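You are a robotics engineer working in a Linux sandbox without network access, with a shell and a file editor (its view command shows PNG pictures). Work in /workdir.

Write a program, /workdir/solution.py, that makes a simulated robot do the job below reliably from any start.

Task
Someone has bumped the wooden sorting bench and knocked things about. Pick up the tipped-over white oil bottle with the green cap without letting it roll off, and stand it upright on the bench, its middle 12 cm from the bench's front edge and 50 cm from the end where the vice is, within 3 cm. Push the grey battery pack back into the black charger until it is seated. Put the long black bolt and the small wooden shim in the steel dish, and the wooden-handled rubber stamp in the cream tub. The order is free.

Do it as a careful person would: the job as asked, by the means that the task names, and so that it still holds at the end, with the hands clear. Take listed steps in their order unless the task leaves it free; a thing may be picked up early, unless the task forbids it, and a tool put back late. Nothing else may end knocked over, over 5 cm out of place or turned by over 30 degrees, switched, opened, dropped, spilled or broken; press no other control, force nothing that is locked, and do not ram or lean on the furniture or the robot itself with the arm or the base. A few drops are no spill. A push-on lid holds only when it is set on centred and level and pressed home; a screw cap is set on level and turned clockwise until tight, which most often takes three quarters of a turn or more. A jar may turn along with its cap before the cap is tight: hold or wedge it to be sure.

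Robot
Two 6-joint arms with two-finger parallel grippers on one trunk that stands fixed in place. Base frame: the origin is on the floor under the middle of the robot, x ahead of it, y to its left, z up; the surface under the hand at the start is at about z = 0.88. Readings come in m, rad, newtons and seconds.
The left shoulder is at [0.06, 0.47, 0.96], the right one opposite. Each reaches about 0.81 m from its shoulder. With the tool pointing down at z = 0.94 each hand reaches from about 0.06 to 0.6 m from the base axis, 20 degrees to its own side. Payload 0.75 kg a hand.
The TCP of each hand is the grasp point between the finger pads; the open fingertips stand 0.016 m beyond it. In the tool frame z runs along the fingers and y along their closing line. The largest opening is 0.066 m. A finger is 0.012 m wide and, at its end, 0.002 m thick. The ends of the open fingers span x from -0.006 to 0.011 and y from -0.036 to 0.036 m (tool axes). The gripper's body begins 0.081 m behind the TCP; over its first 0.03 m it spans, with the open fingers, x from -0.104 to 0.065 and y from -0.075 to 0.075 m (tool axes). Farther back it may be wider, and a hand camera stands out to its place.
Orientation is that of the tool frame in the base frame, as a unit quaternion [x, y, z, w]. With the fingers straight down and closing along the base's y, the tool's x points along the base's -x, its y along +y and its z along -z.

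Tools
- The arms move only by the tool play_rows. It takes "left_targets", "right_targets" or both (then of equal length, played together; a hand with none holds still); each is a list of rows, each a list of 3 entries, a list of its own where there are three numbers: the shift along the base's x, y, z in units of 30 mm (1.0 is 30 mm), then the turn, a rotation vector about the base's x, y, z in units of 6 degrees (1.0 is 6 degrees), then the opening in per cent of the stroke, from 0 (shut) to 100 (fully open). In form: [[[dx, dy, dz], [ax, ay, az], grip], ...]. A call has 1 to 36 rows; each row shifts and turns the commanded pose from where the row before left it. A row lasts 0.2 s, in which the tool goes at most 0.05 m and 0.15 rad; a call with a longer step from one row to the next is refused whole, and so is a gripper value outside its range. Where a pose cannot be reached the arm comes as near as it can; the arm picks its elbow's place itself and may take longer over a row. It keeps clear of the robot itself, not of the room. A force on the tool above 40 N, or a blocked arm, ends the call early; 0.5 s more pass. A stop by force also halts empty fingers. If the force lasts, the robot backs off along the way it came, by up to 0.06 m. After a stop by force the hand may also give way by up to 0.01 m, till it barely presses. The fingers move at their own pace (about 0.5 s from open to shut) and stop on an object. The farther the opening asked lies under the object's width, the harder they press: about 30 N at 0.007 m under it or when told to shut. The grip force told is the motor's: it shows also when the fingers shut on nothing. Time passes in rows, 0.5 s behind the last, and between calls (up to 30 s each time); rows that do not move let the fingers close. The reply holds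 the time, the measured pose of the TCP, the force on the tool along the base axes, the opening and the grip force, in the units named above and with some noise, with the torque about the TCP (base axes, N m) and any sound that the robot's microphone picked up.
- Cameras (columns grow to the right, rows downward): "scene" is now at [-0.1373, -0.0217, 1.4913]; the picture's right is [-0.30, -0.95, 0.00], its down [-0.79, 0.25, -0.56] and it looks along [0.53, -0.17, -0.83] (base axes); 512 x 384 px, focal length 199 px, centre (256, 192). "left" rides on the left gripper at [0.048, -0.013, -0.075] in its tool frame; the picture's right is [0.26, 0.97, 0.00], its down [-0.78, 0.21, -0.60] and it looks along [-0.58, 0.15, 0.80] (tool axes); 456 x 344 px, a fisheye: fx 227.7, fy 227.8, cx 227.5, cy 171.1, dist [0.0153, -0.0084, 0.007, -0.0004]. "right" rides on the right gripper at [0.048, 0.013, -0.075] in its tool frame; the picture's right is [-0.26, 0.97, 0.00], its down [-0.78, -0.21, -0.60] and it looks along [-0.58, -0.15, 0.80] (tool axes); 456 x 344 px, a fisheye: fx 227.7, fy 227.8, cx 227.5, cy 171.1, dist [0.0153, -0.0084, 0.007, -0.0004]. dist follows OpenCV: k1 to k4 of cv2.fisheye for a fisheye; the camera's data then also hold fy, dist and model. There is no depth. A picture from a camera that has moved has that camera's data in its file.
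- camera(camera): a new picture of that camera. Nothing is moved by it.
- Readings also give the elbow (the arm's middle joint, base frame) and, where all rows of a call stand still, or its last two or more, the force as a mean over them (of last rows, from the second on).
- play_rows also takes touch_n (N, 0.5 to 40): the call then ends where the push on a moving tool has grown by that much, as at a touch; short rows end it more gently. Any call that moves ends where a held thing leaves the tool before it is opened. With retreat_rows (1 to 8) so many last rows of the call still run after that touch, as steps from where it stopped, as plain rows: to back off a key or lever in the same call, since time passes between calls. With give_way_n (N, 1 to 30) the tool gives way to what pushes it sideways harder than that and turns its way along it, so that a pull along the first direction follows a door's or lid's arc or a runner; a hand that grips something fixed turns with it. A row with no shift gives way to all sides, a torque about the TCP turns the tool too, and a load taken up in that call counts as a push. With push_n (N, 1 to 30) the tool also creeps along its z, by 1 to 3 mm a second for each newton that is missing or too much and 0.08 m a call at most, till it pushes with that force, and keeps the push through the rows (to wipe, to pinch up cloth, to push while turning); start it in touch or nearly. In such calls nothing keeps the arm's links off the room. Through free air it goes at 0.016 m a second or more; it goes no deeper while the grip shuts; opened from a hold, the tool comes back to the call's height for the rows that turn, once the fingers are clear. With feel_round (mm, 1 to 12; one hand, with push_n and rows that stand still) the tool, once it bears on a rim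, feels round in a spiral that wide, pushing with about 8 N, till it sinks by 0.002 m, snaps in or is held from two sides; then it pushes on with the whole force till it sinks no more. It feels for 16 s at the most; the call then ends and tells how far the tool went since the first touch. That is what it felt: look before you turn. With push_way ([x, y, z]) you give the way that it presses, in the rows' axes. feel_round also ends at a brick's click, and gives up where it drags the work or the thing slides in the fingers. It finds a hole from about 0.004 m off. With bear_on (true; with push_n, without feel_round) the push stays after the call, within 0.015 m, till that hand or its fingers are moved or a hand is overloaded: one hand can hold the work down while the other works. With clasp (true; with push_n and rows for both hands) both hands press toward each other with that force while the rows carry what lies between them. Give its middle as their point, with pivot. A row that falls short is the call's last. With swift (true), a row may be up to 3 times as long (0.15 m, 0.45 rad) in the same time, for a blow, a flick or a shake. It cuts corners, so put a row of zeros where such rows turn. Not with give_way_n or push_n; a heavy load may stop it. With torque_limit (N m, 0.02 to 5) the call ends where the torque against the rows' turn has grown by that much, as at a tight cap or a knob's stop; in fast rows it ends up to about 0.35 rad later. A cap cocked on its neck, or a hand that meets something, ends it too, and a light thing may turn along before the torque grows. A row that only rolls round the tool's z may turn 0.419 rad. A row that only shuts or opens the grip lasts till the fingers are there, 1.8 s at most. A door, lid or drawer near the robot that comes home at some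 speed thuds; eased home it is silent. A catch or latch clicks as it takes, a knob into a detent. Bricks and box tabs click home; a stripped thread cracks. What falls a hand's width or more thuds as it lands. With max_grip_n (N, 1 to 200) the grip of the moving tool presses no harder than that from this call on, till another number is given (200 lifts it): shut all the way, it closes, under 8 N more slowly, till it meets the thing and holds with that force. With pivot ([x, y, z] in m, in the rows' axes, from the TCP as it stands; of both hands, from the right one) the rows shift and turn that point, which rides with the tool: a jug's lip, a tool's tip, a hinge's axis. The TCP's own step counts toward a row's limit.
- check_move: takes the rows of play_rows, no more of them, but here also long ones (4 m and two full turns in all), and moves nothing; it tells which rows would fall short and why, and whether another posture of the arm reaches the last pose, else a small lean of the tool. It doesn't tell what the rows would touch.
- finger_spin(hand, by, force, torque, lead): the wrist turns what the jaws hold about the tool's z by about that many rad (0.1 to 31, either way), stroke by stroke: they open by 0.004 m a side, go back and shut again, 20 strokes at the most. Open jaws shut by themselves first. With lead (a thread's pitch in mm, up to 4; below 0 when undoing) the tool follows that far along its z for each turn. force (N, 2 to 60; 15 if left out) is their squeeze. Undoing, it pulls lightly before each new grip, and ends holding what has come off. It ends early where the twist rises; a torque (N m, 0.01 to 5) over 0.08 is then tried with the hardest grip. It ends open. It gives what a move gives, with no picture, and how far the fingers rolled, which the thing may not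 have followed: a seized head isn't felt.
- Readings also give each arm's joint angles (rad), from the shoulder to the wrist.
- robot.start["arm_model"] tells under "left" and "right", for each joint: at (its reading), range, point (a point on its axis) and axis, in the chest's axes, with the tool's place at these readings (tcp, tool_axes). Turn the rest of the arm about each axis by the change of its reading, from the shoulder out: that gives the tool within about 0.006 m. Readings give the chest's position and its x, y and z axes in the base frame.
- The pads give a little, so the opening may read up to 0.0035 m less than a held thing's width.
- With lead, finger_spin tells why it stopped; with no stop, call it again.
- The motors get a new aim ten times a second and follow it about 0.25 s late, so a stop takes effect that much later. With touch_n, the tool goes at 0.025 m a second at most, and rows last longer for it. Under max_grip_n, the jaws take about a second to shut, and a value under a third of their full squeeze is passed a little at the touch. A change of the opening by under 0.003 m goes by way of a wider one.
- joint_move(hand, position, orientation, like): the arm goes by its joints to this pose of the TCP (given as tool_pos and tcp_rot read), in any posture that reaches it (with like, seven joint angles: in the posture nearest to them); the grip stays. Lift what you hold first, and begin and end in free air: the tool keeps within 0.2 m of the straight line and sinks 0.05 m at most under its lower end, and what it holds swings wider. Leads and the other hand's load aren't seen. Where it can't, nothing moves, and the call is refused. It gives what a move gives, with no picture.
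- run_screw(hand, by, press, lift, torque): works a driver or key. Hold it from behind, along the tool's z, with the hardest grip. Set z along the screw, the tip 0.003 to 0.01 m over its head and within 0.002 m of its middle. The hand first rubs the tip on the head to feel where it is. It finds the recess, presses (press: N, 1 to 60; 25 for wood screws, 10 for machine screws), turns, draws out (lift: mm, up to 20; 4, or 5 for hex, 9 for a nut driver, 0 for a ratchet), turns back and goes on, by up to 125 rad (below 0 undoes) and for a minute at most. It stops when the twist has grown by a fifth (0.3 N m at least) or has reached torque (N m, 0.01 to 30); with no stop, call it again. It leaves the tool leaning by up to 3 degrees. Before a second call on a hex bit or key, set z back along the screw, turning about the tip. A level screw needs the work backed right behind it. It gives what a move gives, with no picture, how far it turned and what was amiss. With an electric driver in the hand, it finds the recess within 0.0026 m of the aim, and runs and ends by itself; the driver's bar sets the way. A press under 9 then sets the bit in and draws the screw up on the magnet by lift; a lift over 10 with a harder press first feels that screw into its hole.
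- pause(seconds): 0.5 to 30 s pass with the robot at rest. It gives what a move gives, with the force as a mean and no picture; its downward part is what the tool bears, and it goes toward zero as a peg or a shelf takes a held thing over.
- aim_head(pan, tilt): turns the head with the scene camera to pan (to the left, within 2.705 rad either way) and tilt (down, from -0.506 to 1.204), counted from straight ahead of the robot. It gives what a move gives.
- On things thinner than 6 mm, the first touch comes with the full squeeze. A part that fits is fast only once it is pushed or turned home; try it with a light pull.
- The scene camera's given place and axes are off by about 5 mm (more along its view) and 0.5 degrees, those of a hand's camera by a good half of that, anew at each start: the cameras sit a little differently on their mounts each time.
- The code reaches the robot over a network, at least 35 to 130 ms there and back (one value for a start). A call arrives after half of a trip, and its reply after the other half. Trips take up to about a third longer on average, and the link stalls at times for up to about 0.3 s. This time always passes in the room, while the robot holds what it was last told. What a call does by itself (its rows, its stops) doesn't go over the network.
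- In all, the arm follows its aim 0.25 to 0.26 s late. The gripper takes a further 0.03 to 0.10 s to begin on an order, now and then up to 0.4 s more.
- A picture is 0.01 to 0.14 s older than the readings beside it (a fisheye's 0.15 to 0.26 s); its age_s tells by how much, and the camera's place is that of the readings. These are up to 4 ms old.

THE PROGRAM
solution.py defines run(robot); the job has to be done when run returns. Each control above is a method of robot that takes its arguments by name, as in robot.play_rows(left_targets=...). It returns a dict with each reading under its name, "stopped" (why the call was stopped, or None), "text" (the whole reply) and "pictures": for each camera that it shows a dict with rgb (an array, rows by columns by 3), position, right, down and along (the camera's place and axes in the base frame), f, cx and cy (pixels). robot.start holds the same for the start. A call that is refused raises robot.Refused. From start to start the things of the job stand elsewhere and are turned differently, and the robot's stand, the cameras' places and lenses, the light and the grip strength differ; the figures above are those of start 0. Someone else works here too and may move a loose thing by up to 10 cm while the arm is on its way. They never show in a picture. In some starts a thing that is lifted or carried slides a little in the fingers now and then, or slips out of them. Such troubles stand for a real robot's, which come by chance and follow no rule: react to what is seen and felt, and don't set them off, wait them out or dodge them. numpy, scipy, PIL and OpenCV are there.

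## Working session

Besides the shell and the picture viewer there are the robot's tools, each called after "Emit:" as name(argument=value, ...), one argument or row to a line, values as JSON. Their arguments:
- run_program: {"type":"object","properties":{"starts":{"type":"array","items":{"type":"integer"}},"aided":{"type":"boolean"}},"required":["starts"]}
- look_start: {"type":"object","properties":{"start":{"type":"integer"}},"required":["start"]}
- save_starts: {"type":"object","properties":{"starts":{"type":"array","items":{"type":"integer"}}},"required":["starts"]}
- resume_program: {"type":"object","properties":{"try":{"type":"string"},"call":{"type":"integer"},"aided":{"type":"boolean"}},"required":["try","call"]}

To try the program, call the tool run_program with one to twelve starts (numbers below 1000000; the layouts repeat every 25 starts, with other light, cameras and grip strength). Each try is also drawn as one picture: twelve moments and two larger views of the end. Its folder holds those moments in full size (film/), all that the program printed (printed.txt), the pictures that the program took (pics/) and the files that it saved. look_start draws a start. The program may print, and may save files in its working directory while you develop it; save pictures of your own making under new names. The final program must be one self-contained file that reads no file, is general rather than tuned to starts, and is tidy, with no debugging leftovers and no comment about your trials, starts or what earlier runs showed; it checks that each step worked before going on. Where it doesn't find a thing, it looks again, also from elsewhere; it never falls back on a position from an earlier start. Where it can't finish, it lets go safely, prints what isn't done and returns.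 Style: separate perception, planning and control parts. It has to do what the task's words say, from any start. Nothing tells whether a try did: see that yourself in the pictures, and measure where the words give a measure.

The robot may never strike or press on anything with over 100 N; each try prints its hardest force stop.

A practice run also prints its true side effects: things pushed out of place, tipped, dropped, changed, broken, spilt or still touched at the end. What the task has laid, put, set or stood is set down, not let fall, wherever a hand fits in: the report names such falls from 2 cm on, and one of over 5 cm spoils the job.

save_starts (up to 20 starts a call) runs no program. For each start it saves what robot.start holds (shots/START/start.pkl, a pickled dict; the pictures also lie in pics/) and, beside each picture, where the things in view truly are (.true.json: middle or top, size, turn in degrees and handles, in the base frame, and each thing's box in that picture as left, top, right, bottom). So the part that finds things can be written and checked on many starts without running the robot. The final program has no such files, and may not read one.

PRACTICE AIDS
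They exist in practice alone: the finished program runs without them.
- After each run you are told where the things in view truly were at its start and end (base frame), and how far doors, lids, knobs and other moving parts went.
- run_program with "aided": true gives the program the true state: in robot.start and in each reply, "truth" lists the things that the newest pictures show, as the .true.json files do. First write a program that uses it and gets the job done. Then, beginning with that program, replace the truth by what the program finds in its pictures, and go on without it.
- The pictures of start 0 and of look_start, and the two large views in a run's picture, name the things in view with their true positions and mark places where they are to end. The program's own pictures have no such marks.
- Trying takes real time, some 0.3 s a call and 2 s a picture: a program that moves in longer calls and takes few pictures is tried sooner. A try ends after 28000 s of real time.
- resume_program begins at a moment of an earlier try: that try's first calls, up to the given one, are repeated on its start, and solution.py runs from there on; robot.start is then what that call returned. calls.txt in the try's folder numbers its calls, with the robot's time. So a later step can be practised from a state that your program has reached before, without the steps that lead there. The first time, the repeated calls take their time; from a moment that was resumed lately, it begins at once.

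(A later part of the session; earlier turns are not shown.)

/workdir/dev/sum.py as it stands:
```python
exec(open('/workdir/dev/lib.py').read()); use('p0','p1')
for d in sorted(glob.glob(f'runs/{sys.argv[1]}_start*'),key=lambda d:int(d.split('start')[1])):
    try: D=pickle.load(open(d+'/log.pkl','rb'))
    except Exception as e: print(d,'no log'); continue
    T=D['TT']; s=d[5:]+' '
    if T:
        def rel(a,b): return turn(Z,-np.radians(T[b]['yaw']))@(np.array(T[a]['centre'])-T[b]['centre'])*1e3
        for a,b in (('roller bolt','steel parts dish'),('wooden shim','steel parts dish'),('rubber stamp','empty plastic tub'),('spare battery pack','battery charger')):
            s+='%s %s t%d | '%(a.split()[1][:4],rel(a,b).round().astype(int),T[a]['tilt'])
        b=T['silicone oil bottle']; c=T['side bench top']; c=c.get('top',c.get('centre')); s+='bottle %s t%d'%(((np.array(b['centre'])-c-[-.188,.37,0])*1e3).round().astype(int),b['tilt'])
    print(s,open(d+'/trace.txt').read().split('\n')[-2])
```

```bash
cd /workdir; python3 dev/sum.py 023; ls runs/023_start204; tail -30 runs/023_start204/trace.txt; cat runs/023_start204/printed.txt | tail -20
```

```text
023_start200 bolt [-8 19 -2] t86 | shim [ 4 -9  1] t79 | stam [ 2  3 13] t0 | batt [ 0 20 23] t0 | bottle [ 0 -4 61] t0 calls 209 pics 71 real 537 t 453.4
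023_start201 bolt [-12   5  -2] t86 | shim [10 -5  2] t67 | stam [ 3  4 13] t0 | batt [ 0 20 23] t0 | bottle [ 0 -3 61] t0 calls 247 pics 83 real 583 t 556.8
023_start202 bolt [-20   5  -2] t86 | shim [5 3 3] t0 | stam [-1 -2 13] t0 | batt [ 0 19 23] t0 | bottle [ 0 -3 61] t0 calls 279 pics 91 real 613 t 603.1
023_start203 bolt [-15 -30  -2] t86 | shim [-1 -1  3] t0 | stam [ 0  2 13] t0 | batt [-1 20 23] t0 | bottle [-1 -4 61] t0 calls 276 pics 102 real 646 t 640.5
runs/023_start204 no log
023_start205 bolt [ -6 -31   8] t65 | shim [-3 -3  3] t0 | stam [ 0  1 13] t0 | batt [ 0 19 23] t0 | bottle [ 0 -4 61] t0 calls 227 pics 76 real 685 t 546.1
023_start206 bolt [-13 -43  -2] t86 | shim [0 0 3] t0 | stam [ 0  0 13] t0 | batt [ 0 21 23] t0 | bottle [ 0 -2 61] t0 calls 236 pics 77 real 637 t 561.5
023_start207 bolt [ 2 11 -3] t86 | shim [ 5 -4  9] t6 | stam [ 2 -1 13] t0 | batt [ 0 20 23] t0 | bottle [ 0 -1 61] t0 calls 248 pics 84 real 602 t 588.8
023_start208 bolt [ -6 -45  -2] t86 | shim [ 3  3 -1] t90 | stam [ 1  1 13] t0 | batt [ 0 20 23] t0 | bottle [ 0  1 61] t0 calls 210 pics 71 real 539 t 477.1
023_start210 bolt [-9  8 -3] t86 | shim [11 -2  2] t73 | stam [ 5 -4 13] t0 | batt [-20  23   0] t90 | bottle [-1 -2 61] t0 calls 366 pics 118 real 799 t 833.0
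calls.txt
film
film.png
pics
printed.txt
solution.py
trace.txt
   plan bottle right  cost 1.0 tilt 45 45 q2 2.24 1.88 open 66
[162 t=386] inspect bottle right
   look #56 corr [ 0.   0.  -0.  -0.8 -0.4 -1. ]
   look #57 corr [ 0.5  0.1  0.5 -0.7 -2.4 -1.1]
   confirm bottle 0.2 mm score 0.86
[166 t=396] plan
   plan bottle right  cost 1.0 tilt 45 45 q2 2.24 1.88 open 66
[166 t=396] grip right
   look #58 corr [-0.3  0.4  0.   1.7 -0.2 -1.9] bottle 0.4 (0.86)
   look #59 corr [-0.2  0.7  0.5  1.6 -0.7  0.2] bottle 0.2 (0.80)
   held bottle score 0.68  gap 43.5
   look #60 corr [-0.4  0.6  0.2  2.1  0.2 -0.3]
[174 t=411] carry right
   held bottle score 0.56  gap 43.5
   look #61 corr [-0.   0.4  0.6  0.3 -1.8 -0.9]
   held bottle score 0.45  gap 43.5
   look #62 corr [ 0.   0.6  0.7  0.6 -0.8 -0.4]
[181 t=431] release right
[183 t=435] inspect bottle right
   look #63 corr [ 0.3 -0.   0.9  1.6 -1.6  1. ]
   look #64 corr [ 0.2 -0.6  0.5 -0.1 -0.6 -0.2]
   confirm bottle 1.1 mm score 0.80
[188 t=443] plan
   plan charger right  cost 4.4 tilt 45 65 q2 1.38 0.98 open 66
[188 t=443] inspect charger right
   look #65 corr [-0.4 -0.5  0.3 -2.6  0.3 -1.8]
   look #66 corr [ 0.1 -0.1 -0.1 -1.3 -0.8 -1. ]
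   confirm charger 3.2 mm score 0.68
[192 t=454] plan
   plan charger right  cost 4.4 tilt 45 65 q2 1.36 0.96 open 66
Starting the step afresh: the fingers shut to 0 mm on the bolt.
```

```bash
cd /workdir; wc -l src/*; cat src/p6_job.py
```

```text
    17 src/p0_head.py
   209 src/p1_geometry.py
   226 src/p2a_solids.py
   103 src/p2b_things.py
   339 src/p3a_calibration.py
   239 src/p3b_fit.py
   138 src/p3c_track.py
   103 src/p4a_paths.py
   329 src/p4b_grasps.py
   153 src/p5_control.py
   569 src/p6_job.py
  2425 total
# ======================================================================================
# The job
# ======================================================================================

BENCH_MIDDLE = np.array([0.25, -0.5, 0])


def upright(world, name):
    """Whether a box is on its base, if perhaps propped up by its cord."""
    return world.poses[name][Z, Z] > 0.8


class Task:
    """Bringing one thing to where it belongs; target names the thing that takes it, if there is one."""

    LOOKS_AT_TARGET, MAY_RELAY = 2, True

    def __init__(self, text, name, target=None):
        self.text, self.name, self.target = text, name, target
        self.tries = 0

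    def ready(self, world):
        return all(name in world.poses for name in (self.name, self.target) if name)

    def complete(self, world):
        return self.ready(world) and self.done(world)

    def perform(self, worker, arm, plan):
        worker.pick(arm, plan)
        worker.set_down(arm, self.goals, self.target)


class PutIn(Task):
    def goals(self, world):
        return goals_inside(world, self.name, self.target)

    def done(self, world):
        return world.holds(self.target, self.name)


class Stand(Task):
    SPOT = np.array([0.12, -0.50, 0])

    def goals(self, world):
        return goals_standing(world, self.name, apply(world.bench, self.SPOT))

    def done(self, world):
        off = world.middle(self.name) - apply(world.bench, self.SPOT)
        return world.poses[self.name][Z, Z] > 0.99 and length(off[:2]) < 0.023


class Roll(Task):
    """Rolling the charger over, which was found lying on its side at place.

    It is never lifted: its cord would twist it in the fingers, and the battery's latch does not bear its weight.
    It settles by itself, so it is sought afresh.
    """

    MAY_RELAY = False

    def __init__(self, text, name, place):
        super().__init__(text, name)
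        self.place = place

    def perform(self, worker, arm, plan):
        worker.roll(arm, plan, self.goals(worker.world))
        worker.seek_afresh(self.name)


class SetRight(Roll):
    def goals(self, world):
        return goals_righted(world, self.name, self.place)

    def done(self, world):
        return upright(world, self.name)


class LayBack(Roll):
    def goals(self, world):
        return goals_laid_back(world, self.name, self.place)

    def done(self, world):
        offs = [difference(world.poses[self.name] @ point, self.place @ point) for point in pose(p=[0 * UP, 0.024 * UP])]
        return all(length(off[:3]) < 0.04 and length(off[3:]) < 0.42 for off in offs)


class Seat(Task):
    LOOKS_AT_TARGET = 3
    snapped = False

    def ready(self, world):
        return super().ready(world) and upright(world, self.target)

    def goals(self, world):
        return goals_seated(world, self.name, self.target)

    def perform(self, worker, arm, plan):
        self.snapped = False
        worker.pick(arm, plan)
        self.snapped = worker.seat(arm, self.goals, self.target)

    def done(self, world):
        """The pictures must show it seated; once the latch has been heard, they need not be so exact."""
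        place = inverse(world.poses[self.target]) @ world.poses[self.name]
        aside, above = (10 * MM, 6 * MM) if self.snapped else (5 * MM, 2.5 * MM)
        return place[Z, Z] > 0.97 and length(place[:2, 3] - SEAT[:2]) < aside and place[Z, 3] < SEAT[Z] + above


class Agenda:
    """The tasks of the job. A charger that is found on its side is set on its base for the battery, and then laid back."""

    def __init__(self):
        self.seat, self.righting = Seat('the battery seated in the charger', 'battery', 'charger'), None
        self.tasks = [PutIn('the bolt in the dish', 'bolt', 'dish'), PutIn('the shim in the dish', 'shim', 'dish'),
                      PutIn('the stamp in the tub', 'stamp', 'tub'), self.seat,
                      Stand('the bottle upright at its place', 'bottle')]

    def things(self):
        return list(dict.fromkeys(name for task in self.tasks for name in (task.name, task.target) if name))

    def revise(self, tracker):
        world = tracker.world
        if self.righting is None and 'charger' in world.poses and not upright(world, 'charger'):
            self.righting = SetRight('the charger on its base', 'charger', world.poses['charger'])
            self.tasks.append(self.righting)
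        if self.righting and self.seat.complete(world):
            tracker.join('loaded charger', 'charger', 'battery')
            self.tasks = [task for task in self.tasks if task not in (self.seat, self.righting)]
            self.tasks.append(LayBack('the charger laid back as it was found', 'loaded charger', self.righting.place))


class Worker:
    """Looks, plans and moves, step by step, and checks each step before the next."""

    GOOD_PLAN, MOST_TRIES, MOST_STEPS = 4.5, 8, 45

    def __init__(self, robot):
        self.robot, self.rng = robot, np.random.default_rng(1)
        self.arms = {side: Arm(robot, side) for side in ('left', 'right')}
        self.kinematics = [arm.kin for arm in self.arms.values()]
        self.calibration = Calibration(self.kinematics)
        self.world = self.tracker = None

    # Moving about

    def floor(self):
        """How high to keep over the bench: missing things may stand anywhere."""
        return max([MODELS[name].tallest for name in self.world.lost], default=0.0)

    def travel(self, arm, q, floor=0.0):
        path, room = route(self.world, arm.kin, arm.q, q, arm.gap, arm.load, max(floor, self.floor()))
        if room < 3 * MM:
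            raise Setback('there is no free way')
        arm.correction = np.zeros(6)
        arm.follow(path, 0.022 if arm.held else 0.035)

    def rise(self, arm, height, way=UP):
        arm.follow(raised(arm.kin, arm.q, np.linspace(0, height, 6)[1:], way))

    def descend(self, arm, goal, short, way=UP):
        """From above a pose of the tool, come down until it is a little short of it."""
        height = max((arm.tool - goal)[:3, 3] @ way, short)
        path = raised(arm.kin, arm.posture(goal), np.linspace(height, short, 6), way)
        arm.follow(path, 0.01)

    def park(self, arm):
        rest = arm.kin.joints(pose(attitude(0.9 * arm.kin.sign, 0), [0.2, 0.66 * arm.kin.sign, 1.16]))
        if np.abs(arm.q - rest).max() > 0.2:
            if self.world:
                self.travel(arm, rest, 0.13)
            else:
                arm.follow(np.linspace(arm.q, rest, 20), 0.04)

    def employ(self, side):
        """An arm to work with; the other one gets out of the way."""
        self.park(self.arms['left' if side == 'right' else 'right'])
        return self.arms[side]

    # Looking

    def look(self, arm, focus=None):
        view = arm.picture()
        if arm.held:
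            arm.held = fit_held(arm.held, view, self.world.bodies())
            view.hide(arm.load)
        self.calibration.register(view)
        arm.correction = difference(view.tool, arm.kin.tool(arm.q))
        self.tracker.watch(view, focus)
        return view

    def tour(self, arm, postures, floor, look):
        """Pictures from those of the postures that the arm gets to."""
        views = []
        for q in postures:
            try:
                self.travel(arm, q, floor)
                views.append(look(arm))
            except Setback as setback:
                self.check_hold(arm)
                print(f'A look is left out: {setback}.')
        return views

    def sweep(self, look):
        """Pictures of the whole bench with both hands."""
        views = []
        for side, count in (('left', 9), ('right', 11)):
            arm = self.employ(side)
            arm.set_opening(MAX_GAP)
            views += self.tour(arm, survey_postures(self.world, arm, count, self.rng), 0.12, look)
        return views

    def survey(self, names):
        """Find the bench, calibrate the arms and find the things."""
        for arm in self.arms.values():
            self.park(arm)
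        for pan, tilt in ((-0.05, 0.8), (0.15, 0.9), (-0.25, 0.7)):
            self.robot.aim_head(pan=pan, tilt=tilt)
            rough = rough_bench(self.robot.camera(camera='scene')['pictures']['scene'])
            if rough is not None:
                break
        else:
            raise Setback('the bench is not in sight')
        self.world, views = World(rough), []
        for _ in range(3):
            views += self.sweep(Arm.picture)
            bench = measure_bench(views, rough) if self.calibration.solve(views) > 0.6 else None
            if bench is not None:
                break
        else:
            raise Setback('the edges of the bench cannot be measured')
        self.world = World(bench)
        self.world.lost = dict.fromkeys(names, apply(bench, BENCH_MIDDLE))
        self.tracker = Tracker(self.world)
        self.tracker.search(views)

    def nearest_arm(self, point):
        busy = [arm for arm in self.arms.values() if arm.held]
        return busy[0] if busy else self.employ(min(self.kinematics, key=lambda kin: length(kin.shoulder - point)).side)

    def seek(self):
        """Find what is missing: first round where it was, then, with free hands, on the whole bench."""
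        for name in list(self.world.lost):
            if name in self.world.lost:
                around = self.world.lost[name] * [1, 1, 0] + BENCH_Z * UP
                arm = self.nearest_arm(around)
                if not arm.held:
                    arm.set_opening(MAX_GAP)
                postures = lookouts(self.world, arm, around + disc(0.1, 0.033), name, 4, self.floor(), self.rng)
                views = self.tour(arm, postures, 0.0, self.look)
                if views:
                    self.tracker.search(views, around)
        if any(arm.held for arm in self.arms.values()):
            return
        for _ in range(2):
            if self.world.lost:
                self.tracker.search(self.sweep(self.look))
        self.world.lost.clear()

    def seek_afresh(self, name):
        self.tracker.lose(name, self.world.middle(name))
        self.seek()

    def look_at(self, arm, name, count, focus=None):
        """Pictures of a thing from close by and from several sides."""
        points = apply(self.world.poses[name], thinned(MODELS[name].hull, 0.025))
        postures = lookouts(self.world, arm, points, name, count, 0.03, self.rng)
        return self.tour(arm, postures, 0.03, lambda arm: self.look(arm, focus))

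    def inspect(self, arm, name, count=2):
        """Measure a thing with an empty hand's camera."""
        arm.set_opening(MAX_GAP)
        views = self.look_at(arm, name, count)
        if views and name in self.world.poses:
            self.tracker.confirm(name, views)
        self.check_world()

    def check_world(self):
        if self.world.lost:
            raise Setback('the ' + ' and the '.join(self.world.lost) + ' is not where it was')

    def check_hold(self, arm):
        if arm.held and arm.gap < 0.3 * arm.held.width:
            name = arm.held.name
            self.tracker.lose(name, apply(arm.tool, arm.load.mean(0)))
            arm.held = None
            raise Setback(f'the {name} is no longer between the fingers')

    # Handling

    def grip(self, arm, plan):
        name, planned = plan.held.name, self.world.poses[plan.held.name]

        def grasp():
            self.look(arm, name)
            self.check_world()
            if MODELS[name].apart(planned, self.world.poses[name]) > 5 * MM:
                raise Setback(f'the {name} has moved')
            return self.world.poses[name] @ inverse(plan.held.place)

        arm.set_opening(plan.opening)
        self.travel(arm, raised(arm.kin, arm.kin.joints(planned @ inverse(plan.held.place)), HOVER))
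        self.descend(arm, grasp(), 4 * MM)
        goal = grasp()
        arm.settle(shifted(goal, 3 * MM * UP), tolerance=1.5 * MM)
        arm.step_to(goal, contact=True)
        arm.set_opening(0.0)
        if not max(plan.held.width - 5 * MM, MM) < arm.gap < plan.held.width + 3 * MM:
            gap = arm.gap
            arm.set_opening(plan.opening)
            raise Setback(f'the fingers shut to {gap / MM:.0f} mm on the {name}')
        off = difference(inverse(arm.tool) @ self.world.poses[name], plan.held.place)
        arm.held = replace(plan.held, place=nudged(plan.held.place, off * [1, 0, 1, 0, 0, 0]))
        self.tracker.forget(name)

    def pick(self, arm, plan):
        self.grip(arm, plan)
        self.rise(arm, 0.022)
        self.look(arm)

    def roll(self, arm, plan, goals):
        """Take a thing to its goal without lifting it off the bench."""
        self.grip(arm, plan)
        try:
            held = arm.held
            path = arm.posture(goals.tools(held, arm.tool @ held.place, plan.goal))
            if arm.kin.freedom(path).min() < -0.08 or self.world.room(arm.kin, path, arm.gap).min() < -Gripper.BODY_MARGIN:
                raise Setback(f'there is no room to roll the {held.name}')
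            arm.follow(path[:-1], 0.006, contact=True)
            arm.set_opening(held.width + RELEASE_MARGIN / 2)
            arm.follow(path[-1:], 0.006, contact=True)
        finally:
            self.release(arm, HOVER)

    def carry(self, arm, make_goals, target):
        """Bring the held thing over the best of its goals as the pictures now show them; returns goals and pose."""
        near, target_shown = None, target is None
        for _ in range(10):
            self.check_hold(arm)
            self.seek()
            if target and target not in self.world.poses:
                raise Setback(f'the {target} is not found')
            goals = make_goals(self.world)
            plan = plan_release(self.world, arm.kin, arm.held, goals, near=near)
            if plan is None:
                raise Setback(f'there is no way to put the {arm.held.name} there')
            near = arm.kin.joints(plan.goal @ inverse(arm.held.place))
            above = raised(arm.kin, near, goals.rise, goals.way(plan.goal))
            off = difference(arm.kin.tool(above), arm.tool)
            if length(off[:3]) < 0.008 and length(off[3:]) < 0.08:
                return goals, plan.goal
            self.travel(arm, above)
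            known = self.world.poses.get(target)
            self.look(arm, target)
            if not target_shown and self.world.poses.get(target, 0) is known:
                self.look_at(arm, target, 1, target)
            target_shown = True
        raise Setback('the hand does not come to rest over the place')

    def release(self, arm, height, way=UP):
        self.check_hold(arm)
        held, arm.held = arm.held, None
        self.tracker.note(held.name, arm.tool @ held.place)
        arm.set_opening(max(held.width, arm.gap) + RELEASE_MARGIN)
        if abs(arm.tool[Z, Y]) > 0.6:  # one finger is under the thing
            self.rise(arm, 0.04, -arm.tool[:3, Z])
        self.rise(arm, max(height, HOVER), way)

    def set_down(self, arm, make_goals, target=None):
        for _ in range(3):
            goals, place = self.carry(arm, make_goals, target)
            held, goal, way = arm.held, place @ inverse(arm.held.place), goals.way(place)
            self.descend(arm, goal, 4 * MM, way)
            if not target:
                self.look(arm)
            if MODELS[held.name].apart(held.place, arm.held.place) < 4 * MM:
                break
            self.rise(arm, goals.rise, way)
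        else:
            raise Setback(f'the {held.name} keeps shifting in the fingers')
        arm.settle(shifted(goal, 3 * MM * UP), tolerance=2 * MM)
        arm.step_to(shifted(goal, -MM * UP), contact=True)
        self.release(arm, goals.rise, way)
        if not target:
            self.tracker.note(held.name, place)

    def enter_socket(self, arm, charger, seat):
        """Try the held thing's foot on the socket, each time at the likeliest place left, until it goes in.

        Returns the tool's pose for the seat, or None if something has gone out of place and has to be sought first.
        """
        offsets = disc(7 * MM, 0.5 * MM)
        chances = np.exp(-length(offsets) / (2 * MM))
        for misses in range(6):
            self.look(arm, charger)
            self.check_hold(arm)
            if self.world.lost:
                return None
            if misses and arm.held.doubtful:
                raise Setback(f'the {arm.held.name} does not sit in the fingers as it should')
            if apply(inverse(arm.held.place), Gripper.PAD)[Z] > 2 * MODELS[arm.held.name].half[Z] + MM:
                raise Setback(f'the {arm.held.name} has slid to the fingertips')
            socket, foot = self.world.poses[charger] @ seat, arm.held.place[:3, 3]

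            def over(height):
                return socket @ pose(p=offsets[np.argmax(chances)] + (SOCKET_DEPTH + height) * UP) @ inverse(arm.held.place)

            arm.settle(over(4 * MM), foot, 0.7 * MM)
            arm.step_to(over(-2 * MM), foot, contact=True)
            touched = apply(inverse(socket) @ arm.tool, foot)
            for depth in (7 * MM, 12 * MM):
                arm.step_to(over(-depth), foot, contact=True)
            landed = apply(inverse(socket) @ arm.tool, foot)
            if landed[Z] < SOCKET_DEPTH - 6 * MM:
                return socket @ pose(p=landed * [1, 1, 0]) @ inverse(arm.held.place)
            arm.follow([arm.posture(over(7 * MM))], 0.005)
            for tried in (touched, landed):
                chances *= 1 - 0.55 * np.exp(-(length(offsets - tried * [1, 1, 0]) / (1.4 * MM)) ** 2)
        raise Setback('the socket is not felt where it is seen')

    def push_home(self, arm, goal, way):
        """Push on past a goal, harder each time, until something snaps; returns whether it did."""
        snaps = arm.snaps
        for beyond in (-7, 4, 12, 20, 30):
            arm.follow([arm.posture(shifted(goal, -beyond * MM * way))], 0.006, contact=True)
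            if beyond > 0 and arm.snaps > snaps:
                break
        arm.relax()
        return arm.snaps > snaps

    def seat(self, arm, make_goals, charger):
        """Put the held thing into the socket and let go; returns whether it was heard to snap in."""
        pushes = 0
        for _ in range(5):
            goals, place = self.carry(arm, make_goals, charger)
            way = goals.way(place)
            self.descend(arm, place @ inverse(arm.held.place), SOCKET_DEPTH + 7 * MM, way)
            goal = self.enter_socket(arm, charger, inverse(self.world.poses[charger]) @ place)
            snapped = goal is not None and self.push_home(arm, goal, way)
            pushes += goal is not None
            if not snapped and pushes == 3:
                self.look(arm)
            height = max((arm.tool @ arm.held.place - place)[:3, 3] @ way, 0)
            if snapped or pushes == 3 and height < 3 * MM and not arm.held.doubtful:
                self.release(arm, HOVER, way)
                return snapped
            self.rise(arm, max(goals.rise - height, 0.01), way)
        raise Setback(f'the {arm.held.name} does not snap in')

    # Choosing and doing the tasks

    def plan(self, task):
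        """The best way to do a task, and whether it only leads to a spot from which to take the thing up again."""
        goals = task.goals(self.world)
        if not len(goals.costs):
            return None, False
        direct = plan_transfer(self.world, self.kinematics, task.name, goals)
        if direct and direct.cost < self.GOOD_PLAN or not task.MAY_RELAY:
            return direct, False
        relay = plan_relay(self.world, self.kinematics, task.name, goals, direct.cost - 2 if direct else np.inf, self.rng)
        return relay or direct, relay is not None

    def choose(self, tasks):
        """The first task with a good plan, or else the one with the best."""
        best = None, None, None
        for task in tasks:
            plan, relay = self.plan(task)
            if plan and (best[1] is None or plan.cost < best[1].cost):
                best = task, plan, relay
            if plan and (plan.cost < self.GOOD_PLAN or tight_only(self.world, plan)):
                return task, plan, relay
        return best

    def attempt(self, task, plan, relay):
        arm = self.employ(plan.kin.side)
        if task.target and not relay:
            self.inspect(arm, task.target, task.LOOKS_AT_TARGET)
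        self.inspect(arm, task.name)
        if task.done(self.world):
            return
        plan, relay = self.plan(task)
        if plan is None:
            raise Setback('no grasp leads there')
        arm = self.employ(plan.kin.side)
        if relay:
            self.pick(arm, plan)
            self.set_down(arm, lambda world: goals_near(world, task.name, plan.goal))
        else:
            task.perform(self, arm, plan)
            if task.name in self.world.poses:
                self.inspect(arm, task.name)

    def lift_clear(self, arm):
        low = BENCH_Z + 0.11 - arm.tool[Z, 3]
        if low > 0.01:
            self.rise(arm, min(low, HOVER))

    def put_aside(self, arm):
        """Set what is held on a free spot; failing that, lower it onto what lies below and let go."""
        name, here = arm.held.name, arm.tool[:3, 3]
        try:
            self.set_down(arm, lambda world: goals_free(world, name, here, 0 if MODELS[name].slender else 2))
        except Setback:
            self.check_hold(arm)
            if arm.held:
                path = raised(arm.kin, arm.q, np.arange(0, -0.3, -3 * MM))
                free = self.world.room(arm.kin, np.nan_to_num(path), arm.gap, arm.load) > 0
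                arm.follow(path[:max(np.argmin(free & (arm.kin.freedom(path) > -0.08)), 1)], contact=True)
                self.release(arm, HOVER)

    def free_hands(self):
        """Lift the hands clear and put down what they hold."""
        for arm in self.arms.values():
            for _ in range(3):
                try:
                    self.check_hold(arm)
                    self.lift_clear(arm)
                    if arm.held:
                        self.put_aside(arm)
                    break
                except Setback as setback:
                    print(f'While freeing the {arm.side} hand: {setback}.')

    def step(self, agenda):
        """Find what is missing and make one attempt at a task; returns whether there was one to make."""
        if any(arm.held for arm in self.arms.values()):
            raise Setback('a hand is not free yet')
        self.seek()
        agenda.revise(self.tracker)
        left = [task for task in agenda.tasks if task.ready(self.world) and not task.done(self.world)]
        task, plan, relay = self.choose([task for task in left if task.tries < self.MOST_TRIES])
        if task:
            task.tries += 1
            self.attempt(task, plan, relay)
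        return task is not None

    def work(self, agenda):
        self.survey(agenda.things())
        last_looks = 1
        for _ in range(self.MOST_STEPS):
            try:
                if not self.step(agenda):
                    unseen = [name for name in agenda.things() if name not in self.world.poses]
                    if not (unseen and last_looks):
                        return
                    last_looks -= 1
                    self.world.lost = dict.fromkeys(unseen, apply(self.world.bench, BENCH_MIDDLE))
            except Setback as setback:
                print(f'Starting the step afresh: {setback}.')
                self.free_hands()

    def withdraw(self):
        self.free_hands()
        for arm in self.arms.values():
            try:
                self.park(arm)
            except Setback as setback:
                print(f'The {arm.side} hand stays where it is: {setback}.')


def run(robot):
    worker, agenda = Worker(robot), Agenda()
    try:
        worker.work(agenda)
    except Exception as trouble:
        print(f'Stopped early: {trouble!r}.')
    worker.withdraw()
    for task in agenda.tasks:
        if not (worker.world and task.complete(worker.world)):
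            print(f'Not done: {task.text}.')
```

```bash
cd /workdir; cat dev/log.py; tail -5 runs/023_start204/calls.txt | cut -c1-300; ls -la --time-style=full-iso runs/023_start204 runs/023_start204/pics | tail -22; ls -la --time-style=full-iso runs/023_start20[3456]/trace.txt; free -m; dmesg 2>/dev/null | tail
```

```text
import pickle as _pickle, time as _time, traceback as _tb
LOG=[]; VIEWS=[]; TRUTH={}; _out=open('trace.txt','w'); _T0=_time.time(); CALLS=[0]
def say(*a):
    print(*a,file=_out,flush=True)
class _Robot:
    def __init__(s,r): s._r=r; s.t=0
    def __getattr__(s,k):
        f=getattr(s._r,k)
        if k in('start','Refused'): return f
        def g(**kw):
            r=f(**kw); CALLS[0]+=1; s.t=r.get('t',s.t)
            if 'truth' in r and k=='camera': TRUTH.update({t['name']:t for t in r['truth']}); s.truth=r['truth']
            extra=[l for l in r['text'].split('\n') if l and not any(l.startswith(p) for p in('t:','left_','right_','chest','head','left j','right j'))] if k!='camera' else []
            extra=[e[:60] for e in extra if not e.startswith(('stops so far','stopped in'))]
            if r.get('stopped') or extra: say('   <%d %s> %s | %s'%(CALLS[0],k,r.get('stopped'),extra))
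            return r
        return g
def _wrap():
    f0=Arm.follow; p0=Arm.picture
    def follow(self,path,*a,**k):
        b=dict(kind='follow',side=self.side,q0=self.q.copy(),aim0=self.aim.copy(),path=np.atleast_2d(path).copy(),k=k,held=self.held and self.held.name)
        try: return f0(self,path,*a,**k)
        finally:
            b.update(q=self.q.copy(),aim=self.aim.copy(),call=CALLS[0],reply={k:v for k,v in self.reply.items() if k not in('pictures','text','arm_model','truth')}); LOG.append(b)
    def picture(self):
        v=p0(self); VIEWS.append(v); LOG.append(dict(kind='pic',side=self.side,q=v.q.copy(),gap=v.gap,rgb=v.rgb,t=self.reply['t'],call=CALLS[0],truth=getattr(self.robot,'truth',None),held0=self.held and (self.held.name,self.held.place,self.held.width))); return v
    Arm.follow=follow; Arm.picture=picture
    def traced(cls,name,show=None):
        f=getattr(cls,name)
        def g(self,*a,**k):
            say('[%d t=%.0f] %s'%(CALLS[0],RB.t,name),*[x for x in a if isinstance(x,str)],*[x.side for x in a if isinstance(x,Arm)])
            r=f(self,*a,**k)
            if show: show(self,r,*a)
            return r
        setattr(cls,name,g)
    for n in('survey','inspect','grip','roll','carry','release','free_hands','seat','put_aside','push_home'): traced(Worker,n)
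    st0=Arm.step_to
    def step_to(self,goal,point=Gripper.PAD,contact=False):
        st0(self,goal,point,contact); w=WORKER.world
        if contact and self.held and point is not Gripper.PAD and 'charger' in w.poses: say('   probe',((apply(inverse(w.poses['charger'])@self.tool,point)-SEAT)*1e3).round(1))
    Arm.step_to=step_to
    def plan(self,r,task):
        p,relay=r
        if p:
            a=self.world.poses[task.name]@inverse(p.held.place); b=p.goal@inverse(p.held.place)
            say('   plan',task.name,p.kin.side,'RELAY'*relay,'cost %.1f tilt %.0f %.0f q2 %.2f %.2f open %.0f'%(p.cost,np.degrees(np.arccos(-a[2,2])),np.degrees(np.arccos(-b[2,2])),p.kin.joints(a)[2],p.kin.joints(b)[2],p.opening*1e3))
        else: say('   plan',task.name,'NONE')
    traced(Worker,'plan',plan)
    l0=Worker.look
    def look(self,arm,focus=None):
        before=dict(self.world.poses); h=arm.held; v=l0(self,arm,focus); L=[l for l in LOG if l['kind']=='pic'][-1]
        L.update(poses=dict(self.world.poses),focus=focus,held=arm.held and (arm.held.name,arm.held.place,arm.held.width))
        s='   look #%d corr %s'%(len(VIEWS)-1,(arm.correction*1e3).round(1))
        for n,p in before.items():
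            if n not in self.world.poses: s+=' LOST '+n
            elif self.world.poses[n] is not p: s+=' %s %.1f (%.2f)'%(n,MODELS[n].apart(p,self.world.poses[n])*1e3,agreement(MODELS[n],self.world.poses[n],[v],self.world.bodies([n])))
            elif n==focus: s+=' %s unchanged'%n
        say(s); return v
    Worker.look=look
    h0=fit_held
    def fh(held,view,others):
        r=h0(held,view,others); m=pose(p=MODELS[held.name].middle); say('   held',held.name,'score %.2f'%agreement(MODELS[held.name],view.tool@r.place,[view],others),'' if r.place is held.place else ('SLID',(difference(r.place@m,held.place@m)*1e3).round(1).tolist()),'gap %.1f'%(view.gap*1e3)); return r
    globals()['fit_held']=fh
    c0=Tracker.confirm
    def confirm(self,name,views):
        p=self.world.poses[name]; c0(self,name,views); w=self.world
        say('   confirm',name,'LOST' if name in w.lost else '%.1f mm score %.2f'%(MODELS[name].apart(p,w.poses[name])*1e3,agreement(MODELS[name],w.poses[name],views,w.bodies([name]))))
    Tracker.confirm=confirm
    s0=Tracker.search
    def search(self,views,around=None):
        lost=list(self.world.lost); s0(self,views,around); w=self.world
        say('   search',len(views),around is None,{n:None if n in w.lost else (w.middle(n).round(3).tolist(),round(agreement(MODELS[n],w.poses[n],best_views(MODELS[n],w.poses[n],views,w.bodies([n]),7),w.bodies([n])),2)) for n in lost})
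    Tracker.search=search
    w0=Worker.__init__
    def init(self,robot): w0(self,robot); globals()['WORKER']=self
    Worker.__init__=init
np.set_printoptions(suppress=True,linewidth=200)
_wrap(); _run=run; _print=print
def print(*a,**k):
    if 'file' not in k: _print('!!',*a,file=_out,flush=True)
    if a and str(a[0]).startswith('Stopped early'): say(_tb.format_exc())
    if not(a and str(a[0]).startswith('   >>')): _print(*a,**k)
def run(robot):
    global RB
    RB=_Robot(robot)
    try: _run(RB)
    except BaseException: say(_tb.format_exc()); raise
    finally:
        for l,v in zip([l for l in LOG if l['kind']=='pic'],VIEWS): l['pose']=v.pose; l['error']=v.kin.error
        say('calls',CALLS[0],'pics',len(VIEWS),'real %.0f'%(_time.time()-_T0),'t',RB.t)
        _pickle.dump(dict(start=robot.start,log=LOG,TT=TRUTH,bench=WORKER.world and WORKER.world.bench,poses=WORKER.world and WORKER.world.poses),open('log.pkl','wb'))
188 443.3 s camera
189 451.0 s play_rows
190 451.1 s camera
191 454.1 s play_rows
192 454.2 s camera
-rw-r--r-- 1 agent agent    275 1970-01-01 00:00:00.000000000 +0000 195_right.json
-rw-r--r-- 1 agent agent 222709 1970-01-01 00:00:00.000000000 +0000 195_right.png
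-rw-r--r-- 1 agent agent    273 1970-01-01 00:00:00.000000000 +0000 197_right.json
-rw-r--r-- 1 agent agent 208606 1970-01-01 00:00:00.000000000 +0000 197_right.png
-rw-r--r-- 1 agent agent    279 1970-01-01 00:00:00.000000000 +0000 200_right.json
-rw-r--r-- 1 agent agent 204829 1970-01-01 00:00:00.000000000 +0000 200_right.png
-rw-r--r-- 1 agent agent    278 1970-01-01 00:00:00.000000000 +0000 202_right.json
-rw-r--r-- 1 agent agent 205373 1970-01-01 00:00:00.000000000 +0000 202_right.png
-rw-r--r-- 1 agent agent    279 1970-01-01 00:00:00.000000000 +0000 206_right.json
-rw-r--r-- 1 agent agent 203028 1970-01-01 00:00:00.000000000 +0000 206_right.png
-rw-r--r-- 1 agent agent    275 1970-01-01 00:00:00.000000000 +0000 210_right.json
-rw-r--r-- 1 agent agent 204440 1970-01-01 00:00:00.000000000 +0000 210_right.png
-rw-r--r-- 1 agent agent    276 1970-01-01 00:00:00.000000000 +0000 212_right.json
-rw-r--r-- 1 agent agent 201299 1970-01-01 00:00:00.000000000 +0000 212_right.png
-rw-r--r-- 1 agent agent    274 1970-01-01 00:00:00.000000000 +0000 219_right.json
-rw-r--r-- 1 agent agent 217208 1970-01-01 00:00:00.000000000 +0000 219_right.png
-rw-r--r-- 1 agent agent    274 1970-01-01 00:00:00.000000000 +0000 221_right.json
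-rw-r--r-- 1 agent agent 226473 1970-01-01 00:00:00.000000000 +0000 221_right.png
-rw-r--r-- 1 agent agent    275 1970-01-01 00:00:00.000000000 +0000 224_right.json
-rw-r--r-- 1 agent agent 207419 1970-01-01 00:00:00.000000000 +0000 224_right.png
-rw-r--r-- 1 agent agent    275 1970-01-01 00:00:00.000000000 +0000 226_right.json
-rw-r--r-- 1 agent agent 203062 1970-01-01 00:00:00.000000000 +0000 226_right.png
-rw-r--r-- 1 agent agent 8133 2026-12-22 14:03:15.973199119 +0000 runs/023_start203/trace.txt
-rw-r--r-- 1 agent agent 5476 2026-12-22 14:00:21.161206969 +0000 runs/023_start204/trace.txt
-rw-r--r-- 1 agent agent 6822 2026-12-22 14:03:28.185198570 +0000 runs/023_start205/trace.txt
-rw-r--r-- 1 agent agent 6730 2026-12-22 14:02:39.549200755 +0000 runs/023_start206/trace.txt
               total        used        free      shared  buff/cache   available
Mem:            3984         358        3159          13         695        3625
Swap:              0           0           0
```

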